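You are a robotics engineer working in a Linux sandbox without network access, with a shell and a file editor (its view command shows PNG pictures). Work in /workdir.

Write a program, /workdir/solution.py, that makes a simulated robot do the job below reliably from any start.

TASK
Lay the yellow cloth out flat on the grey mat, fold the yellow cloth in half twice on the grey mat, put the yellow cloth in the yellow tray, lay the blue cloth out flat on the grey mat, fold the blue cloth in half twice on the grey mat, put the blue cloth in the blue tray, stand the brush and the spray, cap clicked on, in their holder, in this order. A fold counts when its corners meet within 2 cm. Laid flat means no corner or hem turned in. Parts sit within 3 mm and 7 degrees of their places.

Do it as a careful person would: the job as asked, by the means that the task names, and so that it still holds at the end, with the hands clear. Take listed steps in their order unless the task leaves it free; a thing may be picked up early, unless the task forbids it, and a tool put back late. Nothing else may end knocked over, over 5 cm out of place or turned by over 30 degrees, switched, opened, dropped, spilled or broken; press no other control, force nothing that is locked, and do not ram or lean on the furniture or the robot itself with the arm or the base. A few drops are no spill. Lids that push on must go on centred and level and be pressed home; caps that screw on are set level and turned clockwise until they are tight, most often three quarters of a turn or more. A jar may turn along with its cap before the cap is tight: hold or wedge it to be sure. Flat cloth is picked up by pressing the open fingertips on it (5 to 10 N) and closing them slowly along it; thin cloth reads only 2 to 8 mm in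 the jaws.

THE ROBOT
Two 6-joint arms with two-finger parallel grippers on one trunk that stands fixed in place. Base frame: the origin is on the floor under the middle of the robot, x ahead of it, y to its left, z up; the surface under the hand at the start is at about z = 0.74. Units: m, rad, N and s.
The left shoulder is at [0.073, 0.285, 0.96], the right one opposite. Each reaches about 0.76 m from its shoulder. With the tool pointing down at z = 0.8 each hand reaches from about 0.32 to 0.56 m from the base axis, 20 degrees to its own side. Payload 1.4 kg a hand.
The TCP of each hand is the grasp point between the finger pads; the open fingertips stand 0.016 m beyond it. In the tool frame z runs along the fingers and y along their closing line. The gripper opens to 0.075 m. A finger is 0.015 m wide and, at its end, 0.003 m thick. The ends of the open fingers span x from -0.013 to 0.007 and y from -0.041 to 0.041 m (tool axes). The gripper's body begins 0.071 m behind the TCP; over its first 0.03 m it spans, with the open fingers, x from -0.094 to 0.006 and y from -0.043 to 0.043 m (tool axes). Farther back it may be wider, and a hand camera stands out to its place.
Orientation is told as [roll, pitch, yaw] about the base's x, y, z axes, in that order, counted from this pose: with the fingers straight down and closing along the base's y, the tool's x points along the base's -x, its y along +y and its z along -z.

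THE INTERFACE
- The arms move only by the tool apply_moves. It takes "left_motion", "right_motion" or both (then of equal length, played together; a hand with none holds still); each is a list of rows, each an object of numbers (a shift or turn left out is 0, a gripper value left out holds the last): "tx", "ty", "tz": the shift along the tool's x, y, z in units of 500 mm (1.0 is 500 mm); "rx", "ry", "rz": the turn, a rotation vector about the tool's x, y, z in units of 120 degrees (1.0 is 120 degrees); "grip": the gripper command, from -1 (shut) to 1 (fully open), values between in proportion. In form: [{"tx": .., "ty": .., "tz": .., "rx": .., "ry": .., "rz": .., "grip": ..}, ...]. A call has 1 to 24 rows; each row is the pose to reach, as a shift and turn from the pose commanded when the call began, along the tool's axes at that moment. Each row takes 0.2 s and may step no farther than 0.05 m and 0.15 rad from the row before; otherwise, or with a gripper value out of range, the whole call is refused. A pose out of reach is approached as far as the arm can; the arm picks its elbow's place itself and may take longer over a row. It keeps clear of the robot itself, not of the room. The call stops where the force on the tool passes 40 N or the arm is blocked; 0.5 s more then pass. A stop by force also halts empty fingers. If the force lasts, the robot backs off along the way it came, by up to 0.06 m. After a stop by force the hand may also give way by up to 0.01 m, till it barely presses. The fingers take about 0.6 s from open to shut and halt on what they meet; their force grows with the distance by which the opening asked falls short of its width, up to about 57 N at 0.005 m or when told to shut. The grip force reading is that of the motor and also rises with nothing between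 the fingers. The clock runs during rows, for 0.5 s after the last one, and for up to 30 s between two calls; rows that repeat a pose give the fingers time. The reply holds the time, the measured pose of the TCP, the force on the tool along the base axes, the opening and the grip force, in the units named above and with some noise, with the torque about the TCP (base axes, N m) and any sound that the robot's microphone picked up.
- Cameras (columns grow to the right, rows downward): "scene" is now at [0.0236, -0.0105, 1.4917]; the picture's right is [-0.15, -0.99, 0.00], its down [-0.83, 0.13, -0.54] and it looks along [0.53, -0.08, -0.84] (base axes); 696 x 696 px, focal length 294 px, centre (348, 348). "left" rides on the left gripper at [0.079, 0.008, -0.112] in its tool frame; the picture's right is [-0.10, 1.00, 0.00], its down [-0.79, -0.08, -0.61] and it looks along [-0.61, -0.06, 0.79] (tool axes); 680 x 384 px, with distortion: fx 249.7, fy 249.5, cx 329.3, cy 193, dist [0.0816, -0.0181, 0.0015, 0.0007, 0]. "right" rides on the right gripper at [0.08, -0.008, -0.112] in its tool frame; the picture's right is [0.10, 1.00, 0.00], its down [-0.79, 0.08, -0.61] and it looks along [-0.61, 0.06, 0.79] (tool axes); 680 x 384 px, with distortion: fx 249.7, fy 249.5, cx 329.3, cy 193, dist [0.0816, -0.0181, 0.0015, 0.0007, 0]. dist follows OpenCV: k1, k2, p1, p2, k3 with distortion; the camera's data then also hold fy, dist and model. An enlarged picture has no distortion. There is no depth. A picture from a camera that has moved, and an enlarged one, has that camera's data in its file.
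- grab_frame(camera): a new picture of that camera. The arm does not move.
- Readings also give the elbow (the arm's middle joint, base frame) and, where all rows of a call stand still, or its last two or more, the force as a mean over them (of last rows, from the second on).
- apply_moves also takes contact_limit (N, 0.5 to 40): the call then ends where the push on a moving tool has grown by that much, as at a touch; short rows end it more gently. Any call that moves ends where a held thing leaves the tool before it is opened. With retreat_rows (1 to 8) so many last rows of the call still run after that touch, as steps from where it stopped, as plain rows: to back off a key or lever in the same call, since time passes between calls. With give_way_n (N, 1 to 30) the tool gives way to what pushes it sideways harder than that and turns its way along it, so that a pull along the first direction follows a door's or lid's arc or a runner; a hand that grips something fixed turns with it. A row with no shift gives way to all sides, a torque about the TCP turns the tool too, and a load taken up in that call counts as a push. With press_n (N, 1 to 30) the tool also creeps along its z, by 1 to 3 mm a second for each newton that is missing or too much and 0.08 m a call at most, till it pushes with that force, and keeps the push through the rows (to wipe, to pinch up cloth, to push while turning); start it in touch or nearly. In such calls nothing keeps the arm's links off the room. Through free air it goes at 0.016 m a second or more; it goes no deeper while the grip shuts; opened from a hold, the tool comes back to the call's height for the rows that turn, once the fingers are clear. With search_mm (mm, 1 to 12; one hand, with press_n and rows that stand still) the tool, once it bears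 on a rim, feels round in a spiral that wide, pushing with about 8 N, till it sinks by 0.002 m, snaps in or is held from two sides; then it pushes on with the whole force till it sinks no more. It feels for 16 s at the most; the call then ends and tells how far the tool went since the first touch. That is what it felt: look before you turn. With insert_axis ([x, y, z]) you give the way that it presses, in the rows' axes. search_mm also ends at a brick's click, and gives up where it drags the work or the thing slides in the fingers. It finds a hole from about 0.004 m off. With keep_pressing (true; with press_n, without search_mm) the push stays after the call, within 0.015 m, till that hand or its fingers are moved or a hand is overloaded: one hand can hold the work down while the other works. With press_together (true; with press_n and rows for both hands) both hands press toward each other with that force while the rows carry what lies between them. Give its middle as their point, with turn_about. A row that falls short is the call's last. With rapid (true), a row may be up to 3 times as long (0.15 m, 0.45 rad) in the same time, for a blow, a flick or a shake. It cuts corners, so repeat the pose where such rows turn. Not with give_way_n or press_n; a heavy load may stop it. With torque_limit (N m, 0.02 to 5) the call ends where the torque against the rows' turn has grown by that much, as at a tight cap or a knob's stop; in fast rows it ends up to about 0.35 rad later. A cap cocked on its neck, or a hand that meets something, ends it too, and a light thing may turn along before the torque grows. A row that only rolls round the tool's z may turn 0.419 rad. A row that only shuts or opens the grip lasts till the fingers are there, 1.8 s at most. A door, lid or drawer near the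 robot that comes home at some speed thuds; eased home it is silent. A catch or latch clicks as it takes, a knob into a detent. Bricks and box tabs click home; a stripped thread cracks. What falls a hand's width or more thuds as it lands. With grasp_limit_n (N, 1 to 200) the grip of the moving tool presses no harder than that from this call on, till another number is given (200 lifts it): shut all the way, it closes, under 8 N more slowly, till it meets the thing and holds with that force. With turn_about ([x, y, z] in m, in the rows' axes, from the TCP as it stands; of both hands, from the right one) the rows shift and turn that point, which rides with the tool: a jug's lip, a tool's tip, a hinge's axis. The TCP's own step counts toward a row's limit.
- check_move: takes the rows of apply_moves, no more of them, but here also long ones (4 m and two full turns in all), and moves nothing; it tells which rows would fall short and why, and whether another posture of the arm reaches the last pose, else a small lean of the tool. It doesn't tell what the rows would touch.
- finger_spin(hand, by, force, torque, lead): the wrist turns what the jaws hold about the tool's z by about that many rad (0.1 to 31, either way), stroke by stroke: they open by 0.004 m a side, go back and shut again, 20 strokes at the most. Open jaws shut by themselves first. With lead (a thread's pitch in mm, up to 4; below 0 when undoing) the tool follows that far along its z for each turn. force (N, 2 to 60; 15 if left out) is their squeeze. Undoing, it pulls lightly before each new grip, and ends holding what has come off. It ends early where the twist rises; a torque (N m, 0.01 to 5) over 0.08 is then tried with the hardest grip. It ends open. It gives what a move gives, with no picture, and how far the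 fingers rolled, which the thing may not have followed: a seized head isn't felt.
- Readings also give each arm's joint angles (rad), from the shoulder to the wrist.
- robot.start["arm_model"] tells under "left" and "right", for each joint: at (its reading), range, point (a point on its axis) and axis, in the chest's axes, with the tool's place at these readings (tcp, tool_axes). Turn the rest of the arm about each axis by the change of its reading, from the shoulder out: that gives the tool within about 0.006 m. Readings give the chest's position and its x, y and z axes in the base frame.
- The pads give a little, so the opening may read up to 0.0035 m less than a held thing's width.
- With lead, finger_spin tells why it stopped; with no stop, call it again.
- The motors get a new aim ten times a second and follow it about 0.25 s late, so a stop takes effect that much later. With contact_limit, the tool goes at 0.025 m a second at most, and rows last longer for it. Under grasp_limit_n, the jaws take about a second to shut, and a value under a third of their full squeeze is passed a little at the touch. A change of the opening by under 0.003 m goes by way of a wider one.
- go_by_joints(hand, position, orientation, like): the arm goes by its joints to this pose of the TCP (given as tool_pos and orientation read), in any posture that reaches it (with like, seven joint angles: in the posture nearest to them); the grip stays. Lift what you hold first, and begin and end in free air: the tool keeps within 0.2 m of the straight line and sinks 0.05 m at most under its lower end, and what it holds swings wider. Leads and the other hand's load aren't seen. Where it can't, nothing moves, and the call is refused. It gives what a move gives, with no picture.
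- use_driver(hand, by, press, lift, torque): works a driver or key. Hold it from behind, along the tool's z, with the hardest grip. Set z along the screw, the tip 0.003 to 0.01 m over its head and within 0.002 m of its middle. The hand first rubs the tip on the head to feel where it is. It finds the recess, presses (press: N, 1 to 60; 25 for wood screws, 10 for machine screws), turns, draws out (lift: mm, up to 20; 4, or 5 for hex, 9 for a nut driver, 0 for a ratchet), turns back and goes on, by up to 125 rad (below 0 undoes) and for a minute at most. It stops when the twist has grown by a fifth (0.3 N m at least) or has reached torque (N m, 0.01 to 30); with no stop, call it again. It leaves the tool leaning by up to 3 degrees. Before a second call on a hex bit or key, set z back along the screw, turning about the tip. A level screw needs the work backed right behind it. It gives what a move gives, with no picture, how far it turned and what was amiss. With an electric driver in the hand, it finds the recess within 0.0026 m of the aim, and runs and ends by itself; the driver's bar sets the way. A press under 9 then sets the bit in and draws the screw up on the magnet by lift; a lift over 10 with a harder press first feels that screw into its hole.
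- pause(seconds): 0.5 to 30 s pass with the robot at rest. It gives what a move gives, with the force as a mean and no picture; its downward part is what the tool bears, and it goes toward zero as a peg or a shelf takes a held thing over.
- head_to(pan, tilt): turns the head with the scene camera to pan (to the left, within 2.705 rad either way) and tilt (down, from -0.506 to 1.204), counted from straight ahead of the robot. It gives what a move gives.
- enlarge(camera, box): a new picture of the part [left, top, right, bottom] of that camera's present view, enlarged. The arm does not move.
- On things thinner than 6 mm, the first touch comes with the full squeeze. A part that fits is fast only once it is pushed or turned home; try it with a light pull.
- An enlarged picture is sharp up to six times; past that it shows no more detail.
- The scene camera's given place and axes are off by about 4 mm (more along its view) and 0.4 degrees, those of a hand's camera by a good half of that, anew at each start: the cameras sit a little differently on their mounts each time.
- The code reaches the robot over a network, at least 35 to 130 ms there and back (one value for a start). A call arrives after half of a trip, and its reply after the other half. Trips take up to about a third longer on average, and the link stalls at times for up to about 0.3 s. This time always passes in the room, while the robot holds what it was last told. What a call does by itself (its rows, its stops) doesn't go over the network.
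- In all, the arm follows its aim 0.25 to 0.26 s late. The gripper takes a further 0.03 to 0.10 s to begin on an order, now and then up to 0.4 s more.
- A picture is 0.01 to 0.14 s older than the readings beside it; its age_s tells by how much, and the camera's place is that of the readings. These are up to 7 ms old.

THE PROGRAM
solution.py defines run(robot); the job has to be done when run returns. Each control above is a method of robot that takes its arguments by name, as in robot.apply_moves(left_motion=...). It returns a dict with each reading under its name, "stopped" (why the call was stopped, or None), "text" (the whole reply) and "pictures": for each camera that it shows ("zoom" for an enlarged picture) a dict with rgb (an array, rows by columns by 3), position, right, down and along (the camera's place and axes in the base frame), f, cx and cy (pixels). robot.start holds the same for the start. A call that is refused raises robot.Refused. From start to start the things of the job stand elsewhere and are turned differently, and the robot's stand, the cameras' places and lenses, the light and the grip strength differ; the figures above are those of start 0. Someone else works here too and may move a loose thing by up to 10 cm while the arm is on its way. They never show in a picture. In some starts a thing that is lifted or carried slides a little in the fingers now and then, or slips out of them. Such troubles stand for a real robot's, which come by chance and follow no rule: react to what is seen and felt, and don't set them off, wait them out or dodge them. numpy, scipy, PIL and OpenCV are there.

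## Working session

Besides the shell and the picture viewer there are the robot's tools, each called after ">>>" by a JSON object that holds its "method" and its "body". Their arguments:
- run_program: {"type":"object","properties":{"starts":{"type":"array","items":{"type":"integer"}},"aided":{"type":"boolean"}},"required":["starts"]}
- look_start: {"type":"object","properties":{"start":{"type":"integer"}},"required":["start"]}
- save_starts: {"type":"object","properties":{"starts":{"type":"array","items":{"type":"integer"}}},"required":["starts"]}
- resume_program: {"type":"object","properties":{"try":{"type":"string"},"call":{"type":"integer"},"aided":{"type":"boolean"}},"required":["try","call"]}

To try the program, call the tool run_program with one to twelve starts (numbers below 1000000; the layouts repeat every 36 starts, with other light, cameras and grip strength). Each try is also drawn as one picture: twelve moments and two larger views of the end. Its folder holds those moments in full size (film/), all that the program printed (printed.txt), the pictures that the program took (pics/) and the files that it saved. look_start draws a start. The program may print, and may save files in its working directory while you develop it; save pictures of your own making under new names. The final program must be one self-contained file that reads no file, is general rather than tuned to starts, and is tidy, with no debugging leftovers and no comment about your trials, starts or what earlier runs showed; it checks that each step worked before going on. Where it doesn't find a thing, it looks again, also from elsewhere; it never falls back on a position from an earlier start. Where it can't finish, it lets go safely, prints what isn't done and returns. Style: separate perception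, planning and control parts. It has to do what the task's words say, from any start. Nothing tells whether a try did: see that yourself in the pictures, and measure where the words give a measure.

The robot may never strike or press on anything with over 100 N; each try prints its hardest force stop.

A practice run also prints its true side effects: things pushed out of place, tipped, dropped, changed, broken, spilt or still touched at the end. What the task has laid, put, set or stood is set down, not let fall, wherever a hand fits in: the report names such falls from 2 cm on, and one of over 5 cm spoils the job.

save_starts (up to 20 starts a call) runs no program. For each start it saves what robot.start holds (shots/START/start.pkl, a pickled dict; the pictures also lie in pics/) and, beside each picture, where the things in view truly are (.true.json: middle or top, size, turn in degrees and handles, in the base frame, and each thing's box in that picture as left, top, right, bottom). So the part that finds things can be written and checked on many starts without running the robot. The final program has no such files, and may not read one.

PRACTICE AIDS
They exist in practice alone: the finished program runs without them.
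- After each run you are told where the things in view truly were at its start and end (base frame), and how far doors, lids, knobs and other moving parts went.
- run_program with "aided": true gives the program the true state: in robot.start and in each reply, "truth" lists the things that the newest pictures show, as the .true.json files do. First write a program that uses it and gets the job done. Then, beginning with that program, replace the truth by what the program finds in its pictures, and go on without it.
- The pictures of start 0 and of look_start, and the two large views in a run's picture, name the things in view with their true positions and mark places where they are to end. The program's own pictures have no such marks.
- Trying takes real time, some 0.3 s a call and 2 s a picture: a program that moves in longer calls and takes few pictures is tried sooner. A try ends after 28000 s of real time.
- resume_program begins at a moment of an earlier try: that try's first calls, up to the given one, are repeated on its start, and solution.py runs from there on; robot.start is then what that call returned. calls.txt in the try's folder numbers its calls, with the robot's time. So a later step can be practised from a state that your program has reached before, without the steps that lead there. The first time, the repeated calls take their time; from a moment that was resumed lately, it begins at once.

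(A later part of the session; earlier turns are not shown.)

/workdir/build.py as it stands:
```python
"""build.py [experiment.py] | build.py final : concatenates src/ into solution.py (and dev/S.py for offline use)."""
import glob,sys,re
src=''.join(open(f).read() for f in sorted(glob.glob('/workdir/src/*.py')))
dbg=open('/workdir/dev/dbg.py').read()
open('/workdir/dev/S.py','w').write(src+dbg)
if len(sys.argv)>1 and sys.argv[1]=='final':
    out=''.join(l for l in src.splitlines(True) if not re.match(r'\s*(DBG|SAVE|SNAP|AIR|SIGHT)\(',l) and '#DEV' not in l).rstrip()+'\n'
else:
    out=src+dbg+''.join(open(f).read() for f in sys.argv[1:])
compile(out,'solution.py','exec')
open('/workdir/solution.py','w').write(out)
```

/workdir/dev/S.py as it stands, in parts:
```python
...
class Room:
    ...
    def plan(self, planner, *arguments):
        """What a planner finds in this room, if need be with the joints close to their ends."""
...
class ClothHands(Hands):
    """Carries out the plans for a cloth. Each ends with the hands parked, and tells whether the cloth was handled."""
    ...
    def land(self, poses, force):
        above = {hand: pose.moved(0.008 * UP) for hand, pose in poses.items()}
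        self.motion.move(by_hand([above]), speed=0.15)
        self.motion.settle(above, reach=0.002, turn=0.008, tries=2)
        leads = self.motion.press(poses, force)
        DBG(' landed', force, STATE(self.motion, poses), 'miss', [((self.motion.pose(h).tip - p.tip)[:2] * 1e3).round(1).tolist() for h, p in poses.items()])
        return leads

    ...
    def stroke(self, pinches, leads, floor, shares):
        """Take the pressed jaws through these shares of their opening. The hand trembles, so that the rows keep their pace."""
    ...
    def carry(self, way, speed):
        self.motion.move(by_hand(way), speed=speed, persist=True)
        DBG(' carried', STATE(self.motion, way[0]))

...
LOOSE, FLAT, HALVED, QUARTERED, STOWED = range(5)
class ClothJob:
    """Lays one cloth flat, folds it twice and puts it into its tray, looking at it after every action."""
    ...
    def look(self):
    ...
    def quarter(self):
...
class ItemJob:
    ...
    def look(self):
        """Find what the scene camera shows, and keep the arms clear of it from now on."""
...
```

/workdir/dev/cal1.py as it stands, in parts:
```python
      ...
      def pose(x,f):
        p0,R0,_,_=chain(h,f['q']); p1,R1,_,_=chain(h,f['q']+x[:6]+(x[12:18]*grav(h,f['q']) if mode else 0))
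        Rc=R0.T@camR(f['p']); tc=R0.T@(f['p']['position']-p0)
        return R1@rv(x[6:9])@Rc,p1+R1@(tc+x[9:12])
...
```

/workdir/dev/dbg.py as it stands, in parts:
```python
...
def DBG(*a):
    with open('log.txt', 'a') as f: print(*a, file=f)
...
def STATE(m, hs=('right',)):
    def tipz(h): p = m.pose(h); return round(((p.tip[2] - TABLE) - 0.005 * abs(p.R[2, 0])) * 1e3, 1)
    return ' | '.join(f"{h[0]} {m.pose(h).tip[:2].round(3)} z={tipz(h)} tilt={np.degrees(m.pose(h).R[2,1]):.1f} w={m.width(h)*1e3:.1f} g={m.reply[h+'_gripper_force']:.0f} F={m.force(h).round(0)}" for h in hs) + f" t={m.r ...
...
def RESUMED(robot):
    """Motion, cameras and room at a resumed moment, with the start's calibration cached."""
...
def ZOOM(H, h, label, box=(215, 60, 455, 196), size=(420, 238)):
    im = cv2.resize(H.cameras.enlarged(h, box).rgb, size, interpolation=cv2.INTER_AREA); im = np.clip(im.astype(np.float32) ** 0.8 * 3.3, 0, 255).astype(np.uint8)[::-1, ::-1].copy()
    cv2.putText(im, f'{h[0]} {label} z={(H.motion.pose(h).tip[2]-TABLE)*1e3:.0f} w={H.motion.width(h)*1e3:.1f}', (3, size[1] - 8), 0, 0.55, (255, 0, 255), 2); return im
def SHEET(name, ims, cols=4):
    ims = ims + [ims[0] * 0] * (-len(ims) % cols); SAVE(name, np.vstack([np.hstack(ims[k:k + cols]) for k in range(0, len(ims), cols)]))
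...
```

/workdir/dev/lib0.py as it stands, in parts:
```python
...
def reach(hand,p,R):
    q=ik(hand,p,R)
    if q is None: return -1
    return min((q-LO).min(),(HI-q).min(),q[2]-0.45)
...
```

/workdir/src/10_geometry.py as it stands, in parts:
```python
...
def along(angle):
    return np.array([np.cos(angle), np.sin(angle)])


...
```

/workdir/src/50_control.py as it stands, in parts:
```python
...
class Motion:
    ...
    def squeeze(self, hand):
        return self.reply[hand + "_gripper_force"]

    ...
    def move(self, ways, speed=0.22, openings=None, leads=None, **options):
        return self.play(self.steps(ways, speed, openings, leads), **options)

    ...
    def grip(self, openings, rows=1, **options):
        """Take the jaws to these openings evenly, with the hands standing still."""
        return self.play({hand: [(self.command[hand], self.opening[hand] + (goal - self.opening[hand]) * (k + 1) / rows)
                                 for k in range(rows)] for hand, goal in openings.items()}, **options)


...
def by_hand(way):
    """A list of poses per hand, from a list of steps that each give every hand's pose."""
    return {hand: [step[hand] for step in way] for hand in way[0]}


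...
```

```bash
cd /workdir && cat src/50_control.py
```

```text
# ----------------------------------------------------------------------------
# Control: moves, cameras and touches
# ----------------------------------------------------------------------------

ROW_TIME, MAX_ROWS = 0.2, 24
FREE_GRIP = 200.0  # the grasp limit that is none


def grip_value(opening):
    return float(np.clip(2 * opening / FULL_OPENING - 1, -1, 1))


class Motion:
    """Moves the hands between true poses, keeping track of what is commanded."""

    def __init__(self, robot):
        self.robot = robot
        self.reply = robot.start
        self.arms = {hand: Arm(hand) for hand in HANDS}
        self.command = {hand: self.reading(hand) for hand in HANDS}
        self.adrift = dict.fromkeys(HANDS, False)
        self.snaps = 0  # how many have been heard
        self.opening = {hand: FULL_OPENING if self.width(hand) > 0.07 else self.width(hand) for hand in HANDS}

    def call(self, name, **arguments):
        reply = getattr(self.robot, name)(**arguments)
        if "left_tool_pos" in reply:
            self.reply = reply
        self.snaps += bool(re.search("heard:.*(snap|click)", reply["text"]))
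        return reply

    def reading(self, hand):
        turn = Rotation.from_euler("xyz", self.reply[hand + "_orientation"]).as_matrix()
        return Pose(np.array(self.reply[hand + "_tool_pos"], float), turn @ POINTING_DOWN)

    def pose(self, hand):
        return self.arms[hand].true_pose(self.reading(hand))

    def width(self, hand):
        return self.reply[hand + "_gripper_width"]

    def squeeze(self, hand):
        return self.reply[hand + "_gripper_force"]

    def force(self, hand):
        return np.array(self.reply[hand + "_force"], float)

    def _rows(self, hand, steps):
        start, rows = self.command[hand], []
        for pose, opening in steps:
            shift = start.R.T @ (pose.p - start.p) / 0.5
            turn = rot_vector(start.R.T @ pose.R) / np.radians(120)
            values = map(float, (*shift, *turn, grip_value(opening)))
            rows.append(dict(zip(("tx", "ty", "tz", "rx", "ry", "rz", "grip"), values)))
        return rows

    def _short_rows(self, rows, scale):
        """The rows cut up so that none steps too far, each with the number of the row that it came from."""
        last, result = self.command, []
        for number, row in enumerate(rows):
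            poses = {hand: self.arms[hand].within_reach(pose) for hand, (pose, _) in row.items()}
            count = 1 + int(max(max(norm(pose.p - last[hand].p) / 0.049, norm(rot_vector(last[hand].R.T @ pose.R)) / 0.147)
                                for hand, pose in poses.items()) / scale)
            result += [(number, {hand: (last[hand].towards(pose, (k + 1) / count), row[hand][1]) for hand, pose in poses.items()})
                       for k in range(count)]
            last = poses
        return result

    def play(self, steps, persist=False, **options):
        """Run rows of (commanded pose, opening) per hand. Returns why they ended early, or None.

        With persist they go on after a row that falls short or in which the jaws come up empty.
        """
        rows = [{hand: way[min(k, len(way) - 1)] for hand, way in steps.items()} for k in range(max(map(len, steps.values())))]
        while rows:
            short = self._short_rows(rows, 3 if options.get("rapid") else 1)
            numbers, part = zip(*short[:MAX_ROWS])
            reply = self.call("apply_moves", **{hand + "_motion": self._rows(hand, [row[hand] for row in part])
                                                for hand in steps}, **options)
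            cut = reply["stopped"] or " ".join(f"{key} {reply[key]}" for key in reply if "out of reach" in key)
            row = re.search(r"row (\d+)", cut)
            done = int(np.clip(int(row.group(1)), 1, len(part))) if row else len(part)
            for hand in steps:
                self.command[hand], self.opening[hand] = part[done - 1][hand]
            for hand in HANDS:
                if reply["stopped"] or f"{hand} hand" in cut:
                    self.command[hand] = self.reading(hand)
                    self.adrift[hand] |= not reply["stopped"]
            if cut and not (persist and ("out of reach" in cut or "left the tool" in cut)):
                return cut
            rows = rows[numbers[done - 1] + 1:] if cut else [row for _, row in short[MAX_ROWS:]]
        return None

    def resume_command(self, hand):
        """In free air, command the pose anew if a row has fallen short or the hand is far from it."""
        if self.adrift[hand] or norm(self.lead(hand).p) > 0.025:
            command = self.command[hand]
            angles = Rotation.from_matrix(command.R @ POINTING_DOWN).as_euler("xyz")
            try:
                self.call("go_by_joints", hand=hand, position=command.p.tolist(), orientation=angles.tolist(),
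                          like=list(self.reply[hand + "_joint angles"]))
                self.adrift[hand] = False
            except self.robot.Refused:
                pass

    def steps(self, ways, speed, openings=None, leads=None):
        """Rows through the true poses in ways, all hands passing theirs together."""
        rows = {hand: [] for hand in ways}
        last, passed = dict(self.command), {hand: self.reading(hand) for hand in ways}
        for poses in zip(*ways.values()):
            aims = {hand: self.arms[hand].reading_for(pose) for hand, pose in zip(ways, poses)}
            goal = {hand: aim.led(leads[hand]) if leads else self.arms[hand].overcoming(passed[hand], aim)
                    for hand, aim in aims.items()}
            passed = aims
            count = max(max(norm(goal[hand].p - last[hand].p) / (speed * ROW_TIME),
                            norm(rot_vector(last[hand].R.T @ goal[hand].R)) / 0.14) for hand in ways)
            count = max(1, int(np.ceil(count)))
            for hand in ways:
                opening = (openings or {}).get(hand, self.opening[hand])
                rows[hand] += [(last[hand].towards(goal[hand], (k + 1) / count), opening) for k in range(count)]
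            last.update(goal)
        return rows

    def move(self, ways, speed=0.22, openings=None, leads=None, **options):
        return self.play(self.steps(ways, speed, openings, leads), **options)

    def travel(self, ways, openings=None, **options):
        """Go through these true poses in free air, turning the joints evenly."""
        rows = {hand: [] for hand in ways}
        last = {hand: self.arms[hand].joints(self.command[hand]) for hand in ways}
        for poses in zip(*ways.values()):
            goal = {hand: self.arms[hand].joints(self.arms[hand].reading_for(pose)) for hand, pose in zip(ways, poses)}
            for count in itertools.count(1):
                part = {hand: [self.arms[hand].chain(q)[0] for q in np.linspace(last[hand], goal[hand], count + 1)]
                        for hand in ways}
                if all(norm(b.p - a.p) < 0.06 and norm(rot_vector(a.R.T @ b.R)) < 0.24
                       for way in part.values() for a, b in zip(way, way[1:])):
                    break
            for hand in ways:
                rows[hand] += [(pose, (openings or {}).get(hand, self.opening[hand])) for pose in part[hand][1:]]
            last = goal
        for hand, way in rows.items():
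            (end, opening), before = way.pop(), way[-1][0] if way else self.command[hand]
            way += [(before.towards(end, share), opening) for share in (0.55, 0.85, 1.0, 1.0)]
        return self.play(rows, rapid=True, **options)

    def lead(self, hand):
        """How far the command is ahead of the reading."""
        command, reading = self.command[hand], self.reading(hand)
        return Pose(command.p - reading.p, command.R @ reading.R.T)

    def press(self, poses, force):
        """From just above, press down at these true poses. Returns the leads that keep the push."""
        lags = {hand: self.lead(hand) for hand in poses}
        leads = {hand: lags[hand].led(self.arms[hand].give(pose, -force * UP)) for hand, pose in poses.items()}
        rows = self.steps({hand: [pose] for hand, pose in poses.items()}, 0.1, leads=lags)
        for hand, pose in poses.items():
            touch, opening = rows[hand][-1]
            push = self.arms[hand].reading_for(pose).led(leads[hand])
            rows[hand] += [(touch, opening), (push, opening)]
        self.play(rows)
        return leads

    def settle(self, goals, reach=0.0015, turn=0.006, tries=4):
        """Push the commands on until the hands, which trail them, stand at these true poses."""
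        goals = {hand: self.arms[hand].reading_for(pose) for hand, pose in goals.items()}
        for _ in range(tries):
            steps = {}
            for hand, goal in goals.items():
                arm, now = self.arms[hand], self.reading(hand)
                if norm(goal.tip - now.tip) > reach or norm(rot_vector(goal.R @ now.R.T)) > turn:
                    q, aimed = arm.joints(now), arm.joints(self.command[hand])
                    error = np.clip(arm.joints(goal) - q, -0.03, 0.03)
                    lead = np.sign(error) * np.clip(np.sign(error) * (aimed - q), 0.6 * arm.LAG, 3 * arm.LAG)
                    aim = arm.chain(np.where(abs(error) > min(0.0012, reach), q + error + lead, aimed))[0]
                    steps[hand] = [(aim, self.opening[hand])]
            if not steps:
                return None
            cut = self.play(steps)
            if cut:
                return cut
        return None

    def grip(self, openings, rows=1, **options):
        """Take the jaws to these openings evenly, with the hands standing still."""
        return self.play({hand: [(self.command[hand], self.opening[hand] + (goal - self.opening[hand]) * (k + 1) / rows)
                                 for k in range(rows)] for hand, goal in openings.items()}, **options)


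class Cameras:
    """Takes pictures and gives them their cameras' true poses."""

    def __init__(self, motion):
        self.motion = motion
        self.correction = Pose(np.zeros(3), np.eye(3))
        self.wide, self.head = {}, None

    def _take(self, camera, name, **arguments):
        reply = self.motion.call(name, camera=camera, **arguments)
        view = View(next(iter(reply["pictures"].values())))
        if camera == "scene":
            view.pose = Pose(view.told.p + self.correction.p, self.correction.R @ view.told.R)
        else:
            view.pose = self.motion.arms[camera].true_camera(self.motion.reading(camera), view.told)
        return view

    def whole(self, camera):
        self.wide[camera] = self._take(camera, "grab_frame")
        return self.wide[camera]

    def enlarged(self, camera, box):
        return self._take(camera, "enlarge", box=[int(round(v)) for v in box])

    def scene(self, places, border=0.0, height=0.0):
        """An enlarged scene picture that holds these places on the table."""
        wide = self.wide["scene"]
        corners = [at(place + border * corner, z) for place in np.atleast_2d(places)
                   for corner in SQUARE for z in (0.0, height)]
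        pixels = wide.project(corners)
        size = len(wide.rgb)
        half = float(np.clip(np.ptp(pixels, axis=0).max() / 2, size / 12, size / 2))
        middle = np.clip((pixels.min(0) + pixels.max(0)) / 2, half, size - half)
        return self.enlarged("scene", [*(middle - half), *(middle + half)])

    def glance(self, find):
        """Turn the head this way and that until find(view) gives something, and turn it back."""
        pan, tilt = self.head
        for more_pan, more_tilt in ((0.0, 0.0), (0.4, -0.1), (-0.4, -0.1)):
            self.motion.call("head_to", pan=pan + more_pan, tilt=tilt + more_tilt)
            found = find(self.enlarged("scene", [140, 140, 556, 556]))
            if found:
                break
        self.motion.call("head_to", pan=pan, tilt=tilt)
        return found

    def close_up(self, hand, points):
        """An enlarged picture from a hand that holds these points."""
        wide = self.whole(hand)
        pixels, size = wide.project(points), np.array(wide.rgb.shape[1::-1])
        half = size / 2 * np.clip((np.ptp(pixels, axis=0) / size).max(), 0.25, 0.7)
        middle = np.clip((pixels.min(0) + pixels.max(0)) / 2, half, size - half)
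        return self.enlarged(hand, [*(middle - half), *(middle + half)])


def by_hand(way):
    """A list of poses per hand, from a list of steps that each give every hand's pose."""
    return {hand: [step[hand] for step in way] for hand in way[0]}


class Hands:
    """Takes the hands between their parking places and the work."""

    def __init__(self, motion, cameras, room):
        self.motion, self.cameras, self.room = motion, cameras, room

    def approach(self, poses, openings=None):
        """Whether the hands got from their parking places to these poses."""
        via = self.room.way_in(poses)
        if via is None: DBG(' APPROACH no way')  #DEV
        if via is None or self.motion.travel(by_hand(via + [poses]), openings, persist=True):
            return False
        for hand in poses:
            self.motion.resume_command(hand)
        if any(norm(self.motion.pose(hand).tip - pose.tip) > 0.02 for hand, pose in poses.items()): DBG(' APPROACH off', [((self.motion.pose(hand).tip - pose.tip) * 1e3).round() for hand, pose in poses.items()])  #DEV
        return all(norm(self.motion.pose(hand).tip - pose.tip) < 0.035 for hand, pose in poses.items())

    def park(self, hands, rise=0.0):
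        motion, poses = self.motion, {hand: self.motion.pose(hand) for hand in hands}
        if rise:
            poses = {hand: self.room.raised(hand, pose, rise * UP) or pose.moved(rise * UP) for hand, pose in poses.items()}
            motion.move(by_hand([poses]), speed=0.15, persist=True)
        parked, via = {hand: parking_pose(hand) for hand in hands}, self.room.way_in(poses)
        if via is None and len(hands) > 1:
            for hand in sorted(hands, key=lambda hand: poses[hand].p[0]):
                self.park([hand])
            return
        motion.travel(by_hand((via or []) + [parked]), persist=True)
        for hand in hands:
            motion.resume_command(hand)

    def stand_down(self):
        """Set down whatever a hand still holds, and park both."""
        for hand in HANDS:
            if self.motion.opening[hand] == 0:
                pose = self.motion.pose(hand)
                if self.motion.width(hand) > 0.0005:
                    self.motion.move({hand: [pose.moved((TABLE + 0.01 - pose.tip[2]) * UP)]}, speed=0.05, contact_limit=6)
                self.motion.grip({hand: PINCH_OPENING})
            if norm(self.motion.pose(hand).p - parking_pose(hand).p) > 0.03:
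                self.park([hand], 0.06)
```

```bash
cd /workdir && cat dev/e25.py; echo ------; cat dev/e26.py; ls runs | tail -60 | tr '\n' ' '; ls runs/054_start59; cat dev/mo.py; python3 dev/mo.py 3 520 runs/054_*/d*_arch.jpg; ls runs/054_*/d*_arch.jpg
```

```text
SPINE = {12: 60}
def CORNER(job):
    """look from above and a low close look at the open corner"""
    H = job.hands; q = job.quad; k = int(np.argmin(q.corners @ (job.spine + job.crease))); p = q.corners[k]; h = 'right' if job.side > 0 else 'left'
    for yaw in (heading(q.inward(k)), heading(q.inward(k)) - 0.4 * job.side):
        hold = reachable_hold(job.room, h, at(p + 0.015 * q.inward(k), 0.05), yaw, 0.45 * along(yaw))
        if hold and H.approach({h: hold.pose()}, {h: 0.07}):
            SAVE('corner', ZOOM(H, h, 'corner', (150, 0, 530, 215), (760, 430))); break
def DEV_HOOK(job): pass
def run(robot):
    try:
        no = int(_os.getcwd().split('start')[-1].split('_')[0])
        m, c, room = RESUMED(robot)
        job = ClothJob(m, c, room, 'yellow', 1); job.look(); job.spine = along(np.radians(SPINE[no])); job.state = HALVED
        pass
        job.quarter(); job.look(); CORNER(job)
    except Exception:
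        import traceback; DBG(traceback.format_exc())
------
def fold(self, plan, hem_hand=None):
    P = plan.pinches; sh = 'left' if hem_hand == 'right' else 'right'; m = self.motion
    if not self.reach(P): return False
    ims = []
    self.PINCHING = V['fs']; self.pinch({sh: P[sh]})
    ims.append(ZOOM(self, hem_hand, 'spine closed', (170, 20, 510, 212)))
    m.move({sh: [P[sh].pose(V['lift']).moved(np.r_[V['in'] * along(P[sh].yaw), 0])]}, speed=0.1, persist=True)
    ims.append(ZOOM(self, hem_hand, 'spine lifted', (170, 20, 510, 212)))
    self.PINCHING = V['fh']; self.pinch({hem_hand: P[hem_hand]})
    ims.append(ZOOM(self, hem_hand, 'closed', (170, 20, 510, 212)))
    self.carry([{h: p.pose(0.045) for h, p in P.items()}], 0.11)
    ims.append(ZOOM(self, hem_hand, 'lifted', (170, 20, 510, 212)))
    SHEET('steps', ims, 2)
    *down, clear, beyond = plan.way
    self.carry(down[1:], 0.11); self.let_go(down[-1], 0.018); self.carry([clear], 0.06)
    m.settle(clear, reach=0.003, turn=0.05, tries=1); self.carry([beyond], 0.06)
    self.park(P, 0.05); return True
ClothHands.fold = fold
034_start2 034_start25 034_start3 034_start5 034_start6 034_start7 034_start9 035_start2 036_start2 037_start2 038_start2 039_start2 040_start2 041_start2 042_start2 043_start2 044_start12 045_start12 046_start12 047_start12 048_start0 048_start1 048_start12 048_start14 048_start2 048_start24 048_start4 048_start5 048_start6 048_start7 048_start8 048_start9 049_start11 049_start13 049_start16 049_start18 049_start2 049_start21 049_start27 049_start28 049_start31 049_start32 049_start35 049_start5 050_start12 051_start12 052_start12 053_start12 054_start36 054_start41 054_start44 054_start47 054_start48 054_start49 054_start54 054_start59 054_start63 054_start64 054_start67 054_start71 cal.pk
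calls.txt
d001_items.pk
d002_heap.pk
d003_heap.jpg
d004_drag.pk
d005_drag.jpg
d006_hang.pk
d007_hang.jpg
d008_stretch.pk
d009_stretch.jpg
d010_fold1.pk
d011_fold1.jpg
d012_arch.pk
d013_arch.jpg
d014_fold2.pk
d015_fold2.jpg
d016_span.pk
d017_span.jpg
d018_drag.pk
d019_drag.jpg
d020_drag.pk
d021_drag.jpg
d022_drag.pk
d023_drag.jpg
d024_span.pk
d025_span.jpg
d026_hang.pk
d027_hang.jpg
d028_drag.pk
d029_drag.jpg
d030_hang.pk
d031_hang.jpg
d032_hang.pk
d033_hang.jpg
d034_span.pk
d035_span.jpg
d036_unhook.pk
d037_unhook.jpg
d038_span.pk
d039_span.jpg
d040_drag.pk
d041_drag.jpg
d042_span.pk
d043_span.jpg
d044_unhook.pk
d045_unhook.jpg
film.png
log.txt
printed.txt
solution.py
texts.txt
"""mo.py cols width files... -> /tmp/a.png (rows as high as their highest picture)"""
import sys
from PIL import Image,ImageDraw
cols,w=int(sys.argv[1]),int(sys.argv[2]); ims=[]
for f in sys.argv[3:]:
    i=Image.open(f).convert('RGB'); i=i.resize((w,int(i.size[1]*w/i.size[0])),Image.LANCZOS); p=f.split('/'); ImageDraw.Draw(i).text((2,1),p[-2].replace('start','')+' '+p[-1][1:-4],fill=(255,80,255)); ims.append(i)
rows=[ims[k:k+cols] for k in range(0,len(ims),cols)]; H=[max(i.size[1] for i in r) for r in rows]
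W=Image.new('RGB',(w*min(cols,len(ims)),sum(H)))
for r,row in enumerate(rows):
    for c,i in enumerate(row): W.paste(i,(c*w,sum(H[:r])))
W.save('/tmp/a.png')
runs/054_start36/d029_arch.jpg
runs/054_start48/d021_arch.jpg
runs/054_start49/d017_arch.jpg
runs/054_start54/d068_arch.jpg
runs/054_start59/d013_arch.jpg
runs/054_start63/d083_arch.jpg
runs/054_start64/d063_arch.jpg
runs/054_start71/d027_arch.jpg
```

View /tmp/a.png

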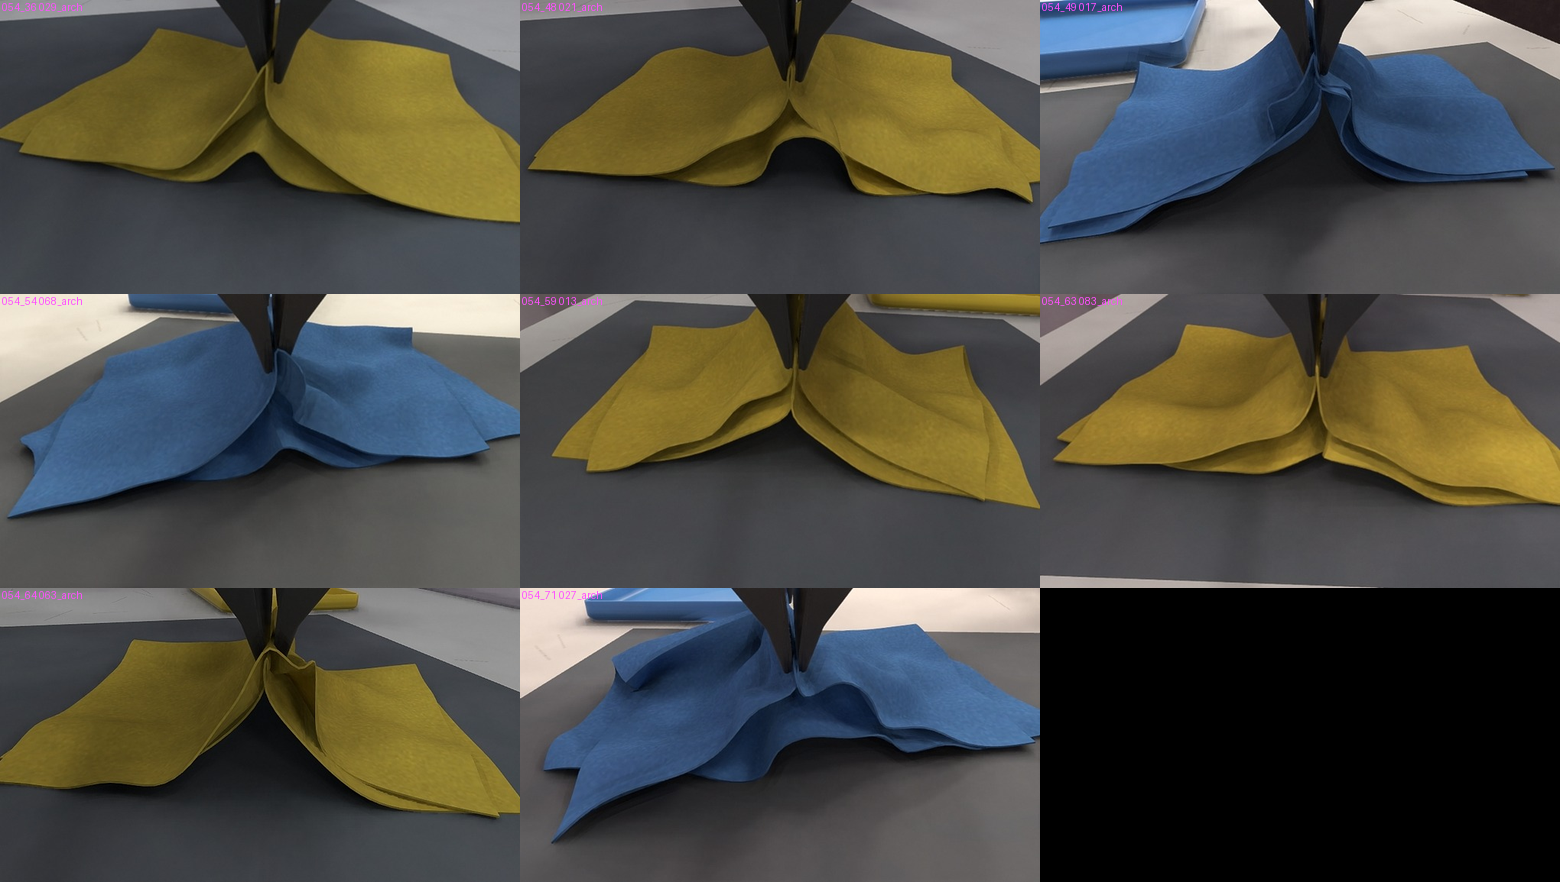

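```bash
cd /workdir && ls runs/05[0-3]_start12; grep -h "^V *=" runs/05[0-3]_start12/solution.py; head -5 runs/053_start12/calls.txt; tail -12 runs/053_start12/log.txt | cut -c1-220; python3 dev/mo.py 2 780 runs/05[0-3]_start12/d*_steps.jpg
```

```text
runs/050_start12:
calls.txt
d001_heap.pk
d002_heap.jpg
d003_snap_landed.jpg
d004_snap_closed.jpg
d005_air.jpg
d006_snap_lifted.jpg
d007_snap_down.jpg
d008_fold2.pk
d009_fold2.jpg
d010_corner.jpg
film.png
log.txt
printed.txt
solution.py
texts.txt

runs/051_start12:
calls.txt
d001_heap.pk
d002_heap.jpg
d003_snap_landed.jpg
d004_snap_closed.jpg
d005_snap_landed.jpg
d006_snap_closed.jpg
d007_snap_landed.jpg
d008_snap_closed.jpg
d009_heap.pk
d010_heap.jpg
film.png
log.txt
printed.txt
solution.py
texts.txt

runs/052_start12:
calls.txt
d001_heap.pk
d002_heap.jpg
d003_snap_pushed.jpg
d004_snap_landed.jpg
d005_snap_closed.jpg
d006_snap_landed.jpg
d007_snap_closed.jpg
d008_snap_landed.jpg
d009_snap_closed.jpg
d010_heap.pk
d011_heap.jpg
film.png
log.txt
printed.txt
solution.py
texts.txt

runs/053_start12:
calls.txt
d001_heap.pk
d002_heap.jpg
d003_steps.jpg
d004_fold2.pk
d005_fold2.jpg
d006_corner.jpg
film.png
log.txt
printed.txt
solution.py
texts.txt
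V = dict(fs=7.0, lift=0.03, fh=10.0, **{'in': 0.006}); SECOND_INSETS = (0.015, 0.022)
1 2.0 s apply_moves
2 3.2 s head_to
3 3.3 s grab_frame
4 3.4 s enlarge
5 3.9 s enlarge
 fold2 -0.0 spine [0.471 0.073] {'left': ([0.465, 0.06], 0.6), 'right': ([0.428, -0.023], 0.6)}
 landed 7.0 l [0.464 0.059] z=2.2 tilt=-0.2 w=41.6 g=0 F=[3. 1. 8.] t=141.4 #12 miss [[-0.6, -0.3]]
 closed l [0.456 0.061] z=1.9 tilt=-2.4 w=2.4 g=23 F=[-3.  2.  9.] t=144.0 #13
 squeezed l [0.456 0.061] z=2.0 tilt=-2.3 w=1.7 g=59 F=[-2.  2. 10.] t=145.3 #14
 landed 10.0 r [ 0.427 -0.023] z=-0.3 tilt=0.3 w=41.9 g=0 F=[-2. -1. 15.] t=149.5 #19 miss [[-1.0, -0.2]]
 closed r [ 0.428 -0.02 ] z=-0.1 tilt=0.2 w=3.5 g=14 F=[ 0. -0. 14.] t=152.1 #20
 squeezed r [ 0.427 -0.02 ] z=-0.0 tilt=0.2 w=2.5 g=59 F=[-2. -1. 12.] t=153.4 #21
 carried l [0.461 0.058] z=40.5 tilt=-0.9 w=1.7 g=59 F=[ 1. -2. -2.] | r [ 0.426 -0.025] z=41.7 tilt=-0.1 w=2.6 g=59 F=[ 0.  1. -4.] t=155.2 #23
 carried l [0.477 0.154] z=8.0 tilt=0.2 w=1.7 g=59 F=[-7.  0.  3.] | r [0.479 0.066] z=13.4 tilt=-0.6 w=2.8 g=60 F=[-8. -4.  4.] t=162.8 #26
 carried l [0.482 0.155] z=11.0 tilt=0.2 w=17.8 g=0 F=[-4. -1.  1.] | r [0.481 0.063] z=10.6 tilt=-0.2 w=17.5 g=0 F=[-7. -4.  2.] t=166.1 #29
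 carried l [0.506 0.155] z=11.1 tilt=0.2 w=17.8 g=0 F=[-7. -1.  2.] | r [0.508 0.061] z=12.9 tilt=-0.5 w=17.5 g=0 F=[-9. -4.  2.] t=167.4 #30
SEEN yellow fold2 d005 A=173 len [133, 128, 132, 135] cgap [7, 3, 2, 6] hgap 2 tips [0.1, 1.0, 0.9, 0.7] over -60 [#34 t=172.4 real=224]
```

View /tmp/a.png

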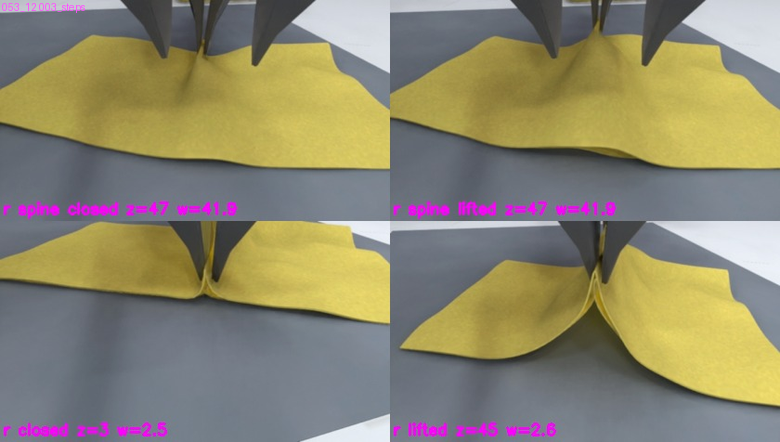

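```bash
cd /workdir && grep -n " 13[0-9]\.[0-9] s" runs/053_start12/calls.txt | head -20; head -3 runs/053_start12/log.txt | cut -c1-200; for r in 044 045 046 047 048; do echo $r; grep -n "fold1" runs/${r}_start12/log.txt | cut -c1-200; done; for d in runs/049_*; do echo $d $(sed -n 2p $d/log.txt) $(grep -h "SEEN.*fold2" $d/log.txt | cut -c1-110); done
```

```text
89:89 131.1 s apply_moves
91:91 130.4 s go_by_joints
92:92 131.2 s go_by_joints
93:93 132.0 s apply_moves
94:94 133.1 s head_to
95:95 133.2 s grab_frame
96:96 133.4 s enlarge
97:97 133.8 s enlarge
98:98 137.8 s apply_moves
99:99 137.9 s enlarge
100:100 139.2 s apply_moves
/workdir/runs/053_start12 Square(middle=array([0.4358, 0.061 ]), yaw=0.0) [#5 t=133.1 real=9]
 TRAY yellow [0.143 0.274] -0.0
SEEN yellow heap d002 A=327 len [258, 127, 254, 128] cgap [1, 4, 1, 3] hgap 3 tips [0.9, 0.7, 0.4, 0.8] over -12 [#7 t=133.1 real=14]
044
7: fold1 60.0 [0.0, -0.35] {'left': ([0.454, 0.174], 0.2), 'right': ([0.455, -0.053], 0.2)}
22:SEEN yellow fold1 d013 A=324 len [262, 125, 257, 126] cgap [9, 4, 1, 1] hgap 4 tips [0.1, 0.9, 0.8, 1.0] over -14 [#46 t=143.8 real=287]
50:SEEN yellow fold1 d021 A=296 len [248, 132, 223, 125] cgap [7, 13, 4, 2] hgap 8 tips [0.3, 0.8, 0.9, 0.8] over -44 [#86 t=192.1 real=466]
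045
046
047
048
24: fold1 60.0 [0.0, -0.35] {'left': ([0.431, 0.16], 0.2), 'right': ([0.434, -0.063], 0.2)}
31:SEEN yellow fold1 d012 A=326 len [257, 126, 253, 129] cgap [1, 4, 1, 2] hgap 5 tips [0.8, 0.8, 0.3, 0.9] over -17 [#92 t=134.8 real=318]
runs/049_start11 right 7 sightings, last err [-0.03 -0.27 0.12] [-1.2 1.3 -0.4] True SEEN blue fold2 d053 A=172 len [129, 127, 142, 131] cgap [4, 5, 0, 9] hgap 7 tips [0.4, 0.6, 0.9, 0.8] over -6 SEEN yellow fold2 d071 A=176 len [148, 143, 119, 128] cgap [13, 5, 7, 0] hgap 8 tips [0.5, 0.6, 0.8, 0.5] over
runs/049_start13 right 6 sightings, last err [ 0.05 -0.22 0.09] [-0.4 0.3 0.2] True SEEN yellow fold2 d075 A=182 len [128, 160, 130, 134] cgap [5, 15, 3, 9] hgap 13 tips [0.2, 0.9, 1.0, 0.2] ove
runs/049_start16 right 7 sightings, last err [ 0.2 -0.41 0.05] [-1.6 -0. -1. ] True
runs/049_start18 right 7 sightings, last err [ 0.01 -0.28 0.1 ] [-0.7 0.7 -0.1] True SEEN yellow fold2 d061 A=174 len [131, 136, 126, 138] cgap [5, 2, 2, 14] hgap 6 tips [0.7, 0.7, 0.9, 0.0] over SEEN yellow fold2 d075 A=222 len [237, 103, 126, 210] cgap [62, 2, 4, 12] hgap 22 tips [0.0, 0.0, 0.9, 0.0] ov
runs/049_start2 right 6 sightings, last err [ 0.13 -0.18 0.05] [-0.5 0.3 0.1] True SEEN yellow fold2 d075 A=195 len [146, 120, 161, 152] cgap [15, 2, 9, 23] hgap 19 tips [1.0, 1.0, 0.0, 0.0] ov
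runs/049_start21 right 7 sightings, last err [ 0.09 -0.41 0.08] [-1.4 0.8 -1. ] True SEEN yellow fold2 d063 A=172 len [148, 122, 127, 136] cgap [10, 5, 2, 14] hgap 10 tips [0.6, 0.8, 0.5, 0.0] ov
runs/049_start27 right 6 sightings, last err [ 0.13 -0.11 0.14] [-0.7 -0.1 -0.1] True
runs/049_start28 right 7 sightings, last err [-0.02 -0.27 0.09] [-1. 1.1 -0.9] True
runs/049_start31 right 5 sightings, last err [ 0.19 -0.28 0.01] [-1.7 -0.2 -0.6] True SEEN yellow fold2 d080 A=181 len [126, 153, 130, 137] cgap [6, 2, 16, 6] hgap 12 tips [0.2, 1.0, 0.3, 0.6] ove
runs/049_start32 right 7 sightings, last err [ 0.04 -0.22 0.11] [-0.9 0.9 -0.7] True SEEN blue fold2 d069 A=168 len [137, 118, 126, 143] cgap [6, 3, 2, 11] hgap 7 tips [0.5, 1.0, 0.6, 0.4] over -
runs/049_start35 right 7 sightings, last err [ 0.1 -0.31 0.11] [-1.2 0.6 -0.7] True SEEN blue fold2 d027 A=195 len [154, 144, 135, 142] cgap [4, 29, 4, 12] hgap 24 tips [0.6, 0.0, 0.8, 0.8] over
runs/049_start5 right 7 sightings, last err [ 0.14 -0.27 0.08] [-1.3 0.8 -0.8] True
```

```bash
cd /workdir && ls cal | head -50 | tr '\n' ' '; cat > dev/e28.py <<'EOF'
V = dict(opening=0.074, force=7.0)
BOX = (170, 20, 510, 212)
def fold(self, plan, hem_hand=None):
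    P = {h: replace(p, opening=V['opening']) for h, p in plan.pinches.items()}; m = self.motion
    if not self.reach(P): return False
    ims = []
    leads = self.land({h: p.pose(0.001) for h, p in P.items()}, V['force'])
    ims.append(ZOOM(self, hem_hand, 'landed', BOX))
    self.stroke(P, leads, 0.001, np.linspace(1, 0.6, 7)[1:]); DBG(STATE(m, P))
    ims.append(ZOOM(self, hem_hand, '0.6', BOX))
    self.stroke(P, leads, 0.001, np.linspace(0.6, 0.3, 6)[1:]); DBG(STATE(m, P))
    ims.append(ZOOM(self, hem_hand, '0.3', BOX))
    up = {h: p.pose(0.014) for h, p in P.items()}
    m.move(by_hand([up]), speed=0.1, persist=True)
    ims.append(ZOOM(self, hem_hand, 'up', BOX))
    m.grip(dict.fromkeys(P, 0.0)); self.squeeze(P); DBG(STATE(m, P))
    ims.append(ZOOM(self, hem_hand, 'closed', BOX))
    self.carry([{h: p.pose(0.055) for h, p in P.items()}], 0.11)
    ims.append(ZOOM(self, hem_hand, 'lifted', BOX))
    SHEET('steps', ims, 3)
    return True
ClothHands.fold = fold
def DEV_HOOK(job): pass
def run(robot):
    try:
        m, c, room = RESUMED(robot)
        job = ClothJob(m, c, room, 'yellow', 1); job.look(); job.spine = along(np.radians(60)); job.state = HALVED
        job.quarter()
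    except Exception:
        import traceback; DBG(traceback.format_exc())
EOF
cat src/00_head.py; python3 build.py dev/e28.py
```

```text
0.pk 033_0.pk 033_1.pk 033_10.pk 033_12.pk 033_15.pk 033_2.pk 033_24.pk 033_4.pk 033_5.pk 033_6.pk 033_7.pk 033_9.pk 12.pk 2.pk 7.pk """Fold two cloths into their trays, then stand the brush and the capped spray in their holder.

Parts: geometry and models, perception, planning, control, and the job itself.
Lengths are in metres, in a frame in which the mat lies level at TABLE.
"""
import itertools
import re
from collections import Counter
from dataclasses import dataclass, replace

import cv2
import numpy as np
from scipy import ndimage
from scipy.optimize import least_squares
from scipy.spatial.transform import Rotation

HANDS = ("left", "right")
SIDE = {"left": 1.0, "right": -1.0}
TABLE = 0.74
MAT_HALF = 0.17
UP = np.array([0.0, 0.0, 1.0])


class Failed(Exception):
    """A step did not work and has no further remedy."""
```

>>> {"method": "resume_program", "body": {"try": "048_start12", "call": 92}}

```text
start 12: the program ran to its end; ended at 156 s after 25 calls; force stops 0; side effects: cl yellow is still touched; picture: runs/055_start12/film.png
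truly, at the start (base frame, m): yellow cloth middle [0.353, 0.289, 0.754]; grey mat top [0.433, 0.06, 0.74], turned -90.0 degrees; yellow tray top [0.573, 0.332, 0.744], turned -90.0 degrees; blue cloth middle [0.369, -0.241, 0.755]; blue tray top [0.573, -0.212, 0.744], turned -90.0 degrees; screen spray middle [0.317, -0.435, 0.786], turned 21.0 degrees; dust brush middle [0.304, -0.31, 0.787], turned 169.0 degrees; spray cap middle [0.384, -0.343, 0.754], turned -131.0 degrees; blue tray middle [0.573, -0.212, 0.75], turned -90.0 degrees
truly, at the end (base frame, m): yellow cloth middle [0.445, 0.015, 0.764]; grey mat top [0.433, 0.06, 0.74], turned -90.0 degrees; blue cloth middle [0.369, -0.241, 0.755]; dust brush middle [0.304, -0.31, 0.787], turned 169.0 degrees; spray cap middle [0.384, -0.343, 0.754], turned -131.0 degrees; blue tray middle [0.573, -0.212, 0.75], turned -90.0 degrees; yellow tray middle [0.573, 0.332, 0.75], turned -90.0 degrees
```

```bash
cd /workdir; cat runs/055_start12/log.txt | cut -c1-220; python3 dev/mo.py 1 1260 runs/055_start12/d*_steps.jpg
```

```text
/workdir/runs/055_start12 Square(middle=array([0.4358, 0.061 ]), yaw=0.0) [#5 t=133.6 real=78]
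 TRAY yellow [0.143 0.274] -0.0
SEEN yellow heap d002 A=327 len [258, 127, 254, 128] cgap [1, 4, 1, 3] hgap 3 tips [0.9, 0.7, 0.4, 0.9] over -12 [#7 t=133.6 real=79]
 fold2 -0.0 spine [0.471 0.073] {'left': ([0.465, 0.059], 0.6), 'right': ([0.428, -0.023], 0.6)}
 landed 7.0 l [0.465 0.058] z=2.2 tilt=-0.2 w=73.9 g=0 F=[ 1.  1. 11.] | r [ 0.426 -0.023] z=0.7 tilt=0.3 w=74.4 g=0 F=[-3. -2. 10.] t=141.8 #13 miss [[-0.1, -1.8], [-1.9, 0.3]]
l [0.466 0.056] z=2.2 tilt=-0.0 w=44.7 g=0 F=[ 4. -0. 10.] | r [ 0.428 -0.02 ] z=0.5 tilt=0.3 w=43.1 g=0 F=[-4. -4. 10.] t=144.4 #15
l [0.464 0.056] z=2.0 tilt=-0.4 w=22.0 g=3 F=[-6.  2. 10.] | r [ 0.428 -0.02 ] z=0.7 tilt=0.2 w=21.2 g=1 F=[ 1. -2.  9.] t=146.3 #17
 squeezed l [0.461 0.061] z=10.1 tilt=-0.8 w=2.3 g=59 F=[ 2. -1. -1.] | r [ 0.43  -0.022] z=15.1 tilt=0.1 w=2.6 g=59 F=[ 1.  0. -1.] t=155.2 #22
l [0.461 0.061] z=10.1 tilt=-0.8 w=2.3 g=59 F=[ 2. -1. -1.] | r [ 0.43  -0.022] z=15.1 tilt=0.1 w=2.6 g=59 F=[ 1.  0. -1.] t=155.2 #22
 carried l [0.462 0.059] z=52.2 tilt=-0.5 w=2.3 g=59 F=[ 1. -1. -3.] | r [ 0.429 -0.023] z=53.0 tilt=0.2 w=2.6 g=59 F=[-4. -1. -3.] t=156.3 #24
```

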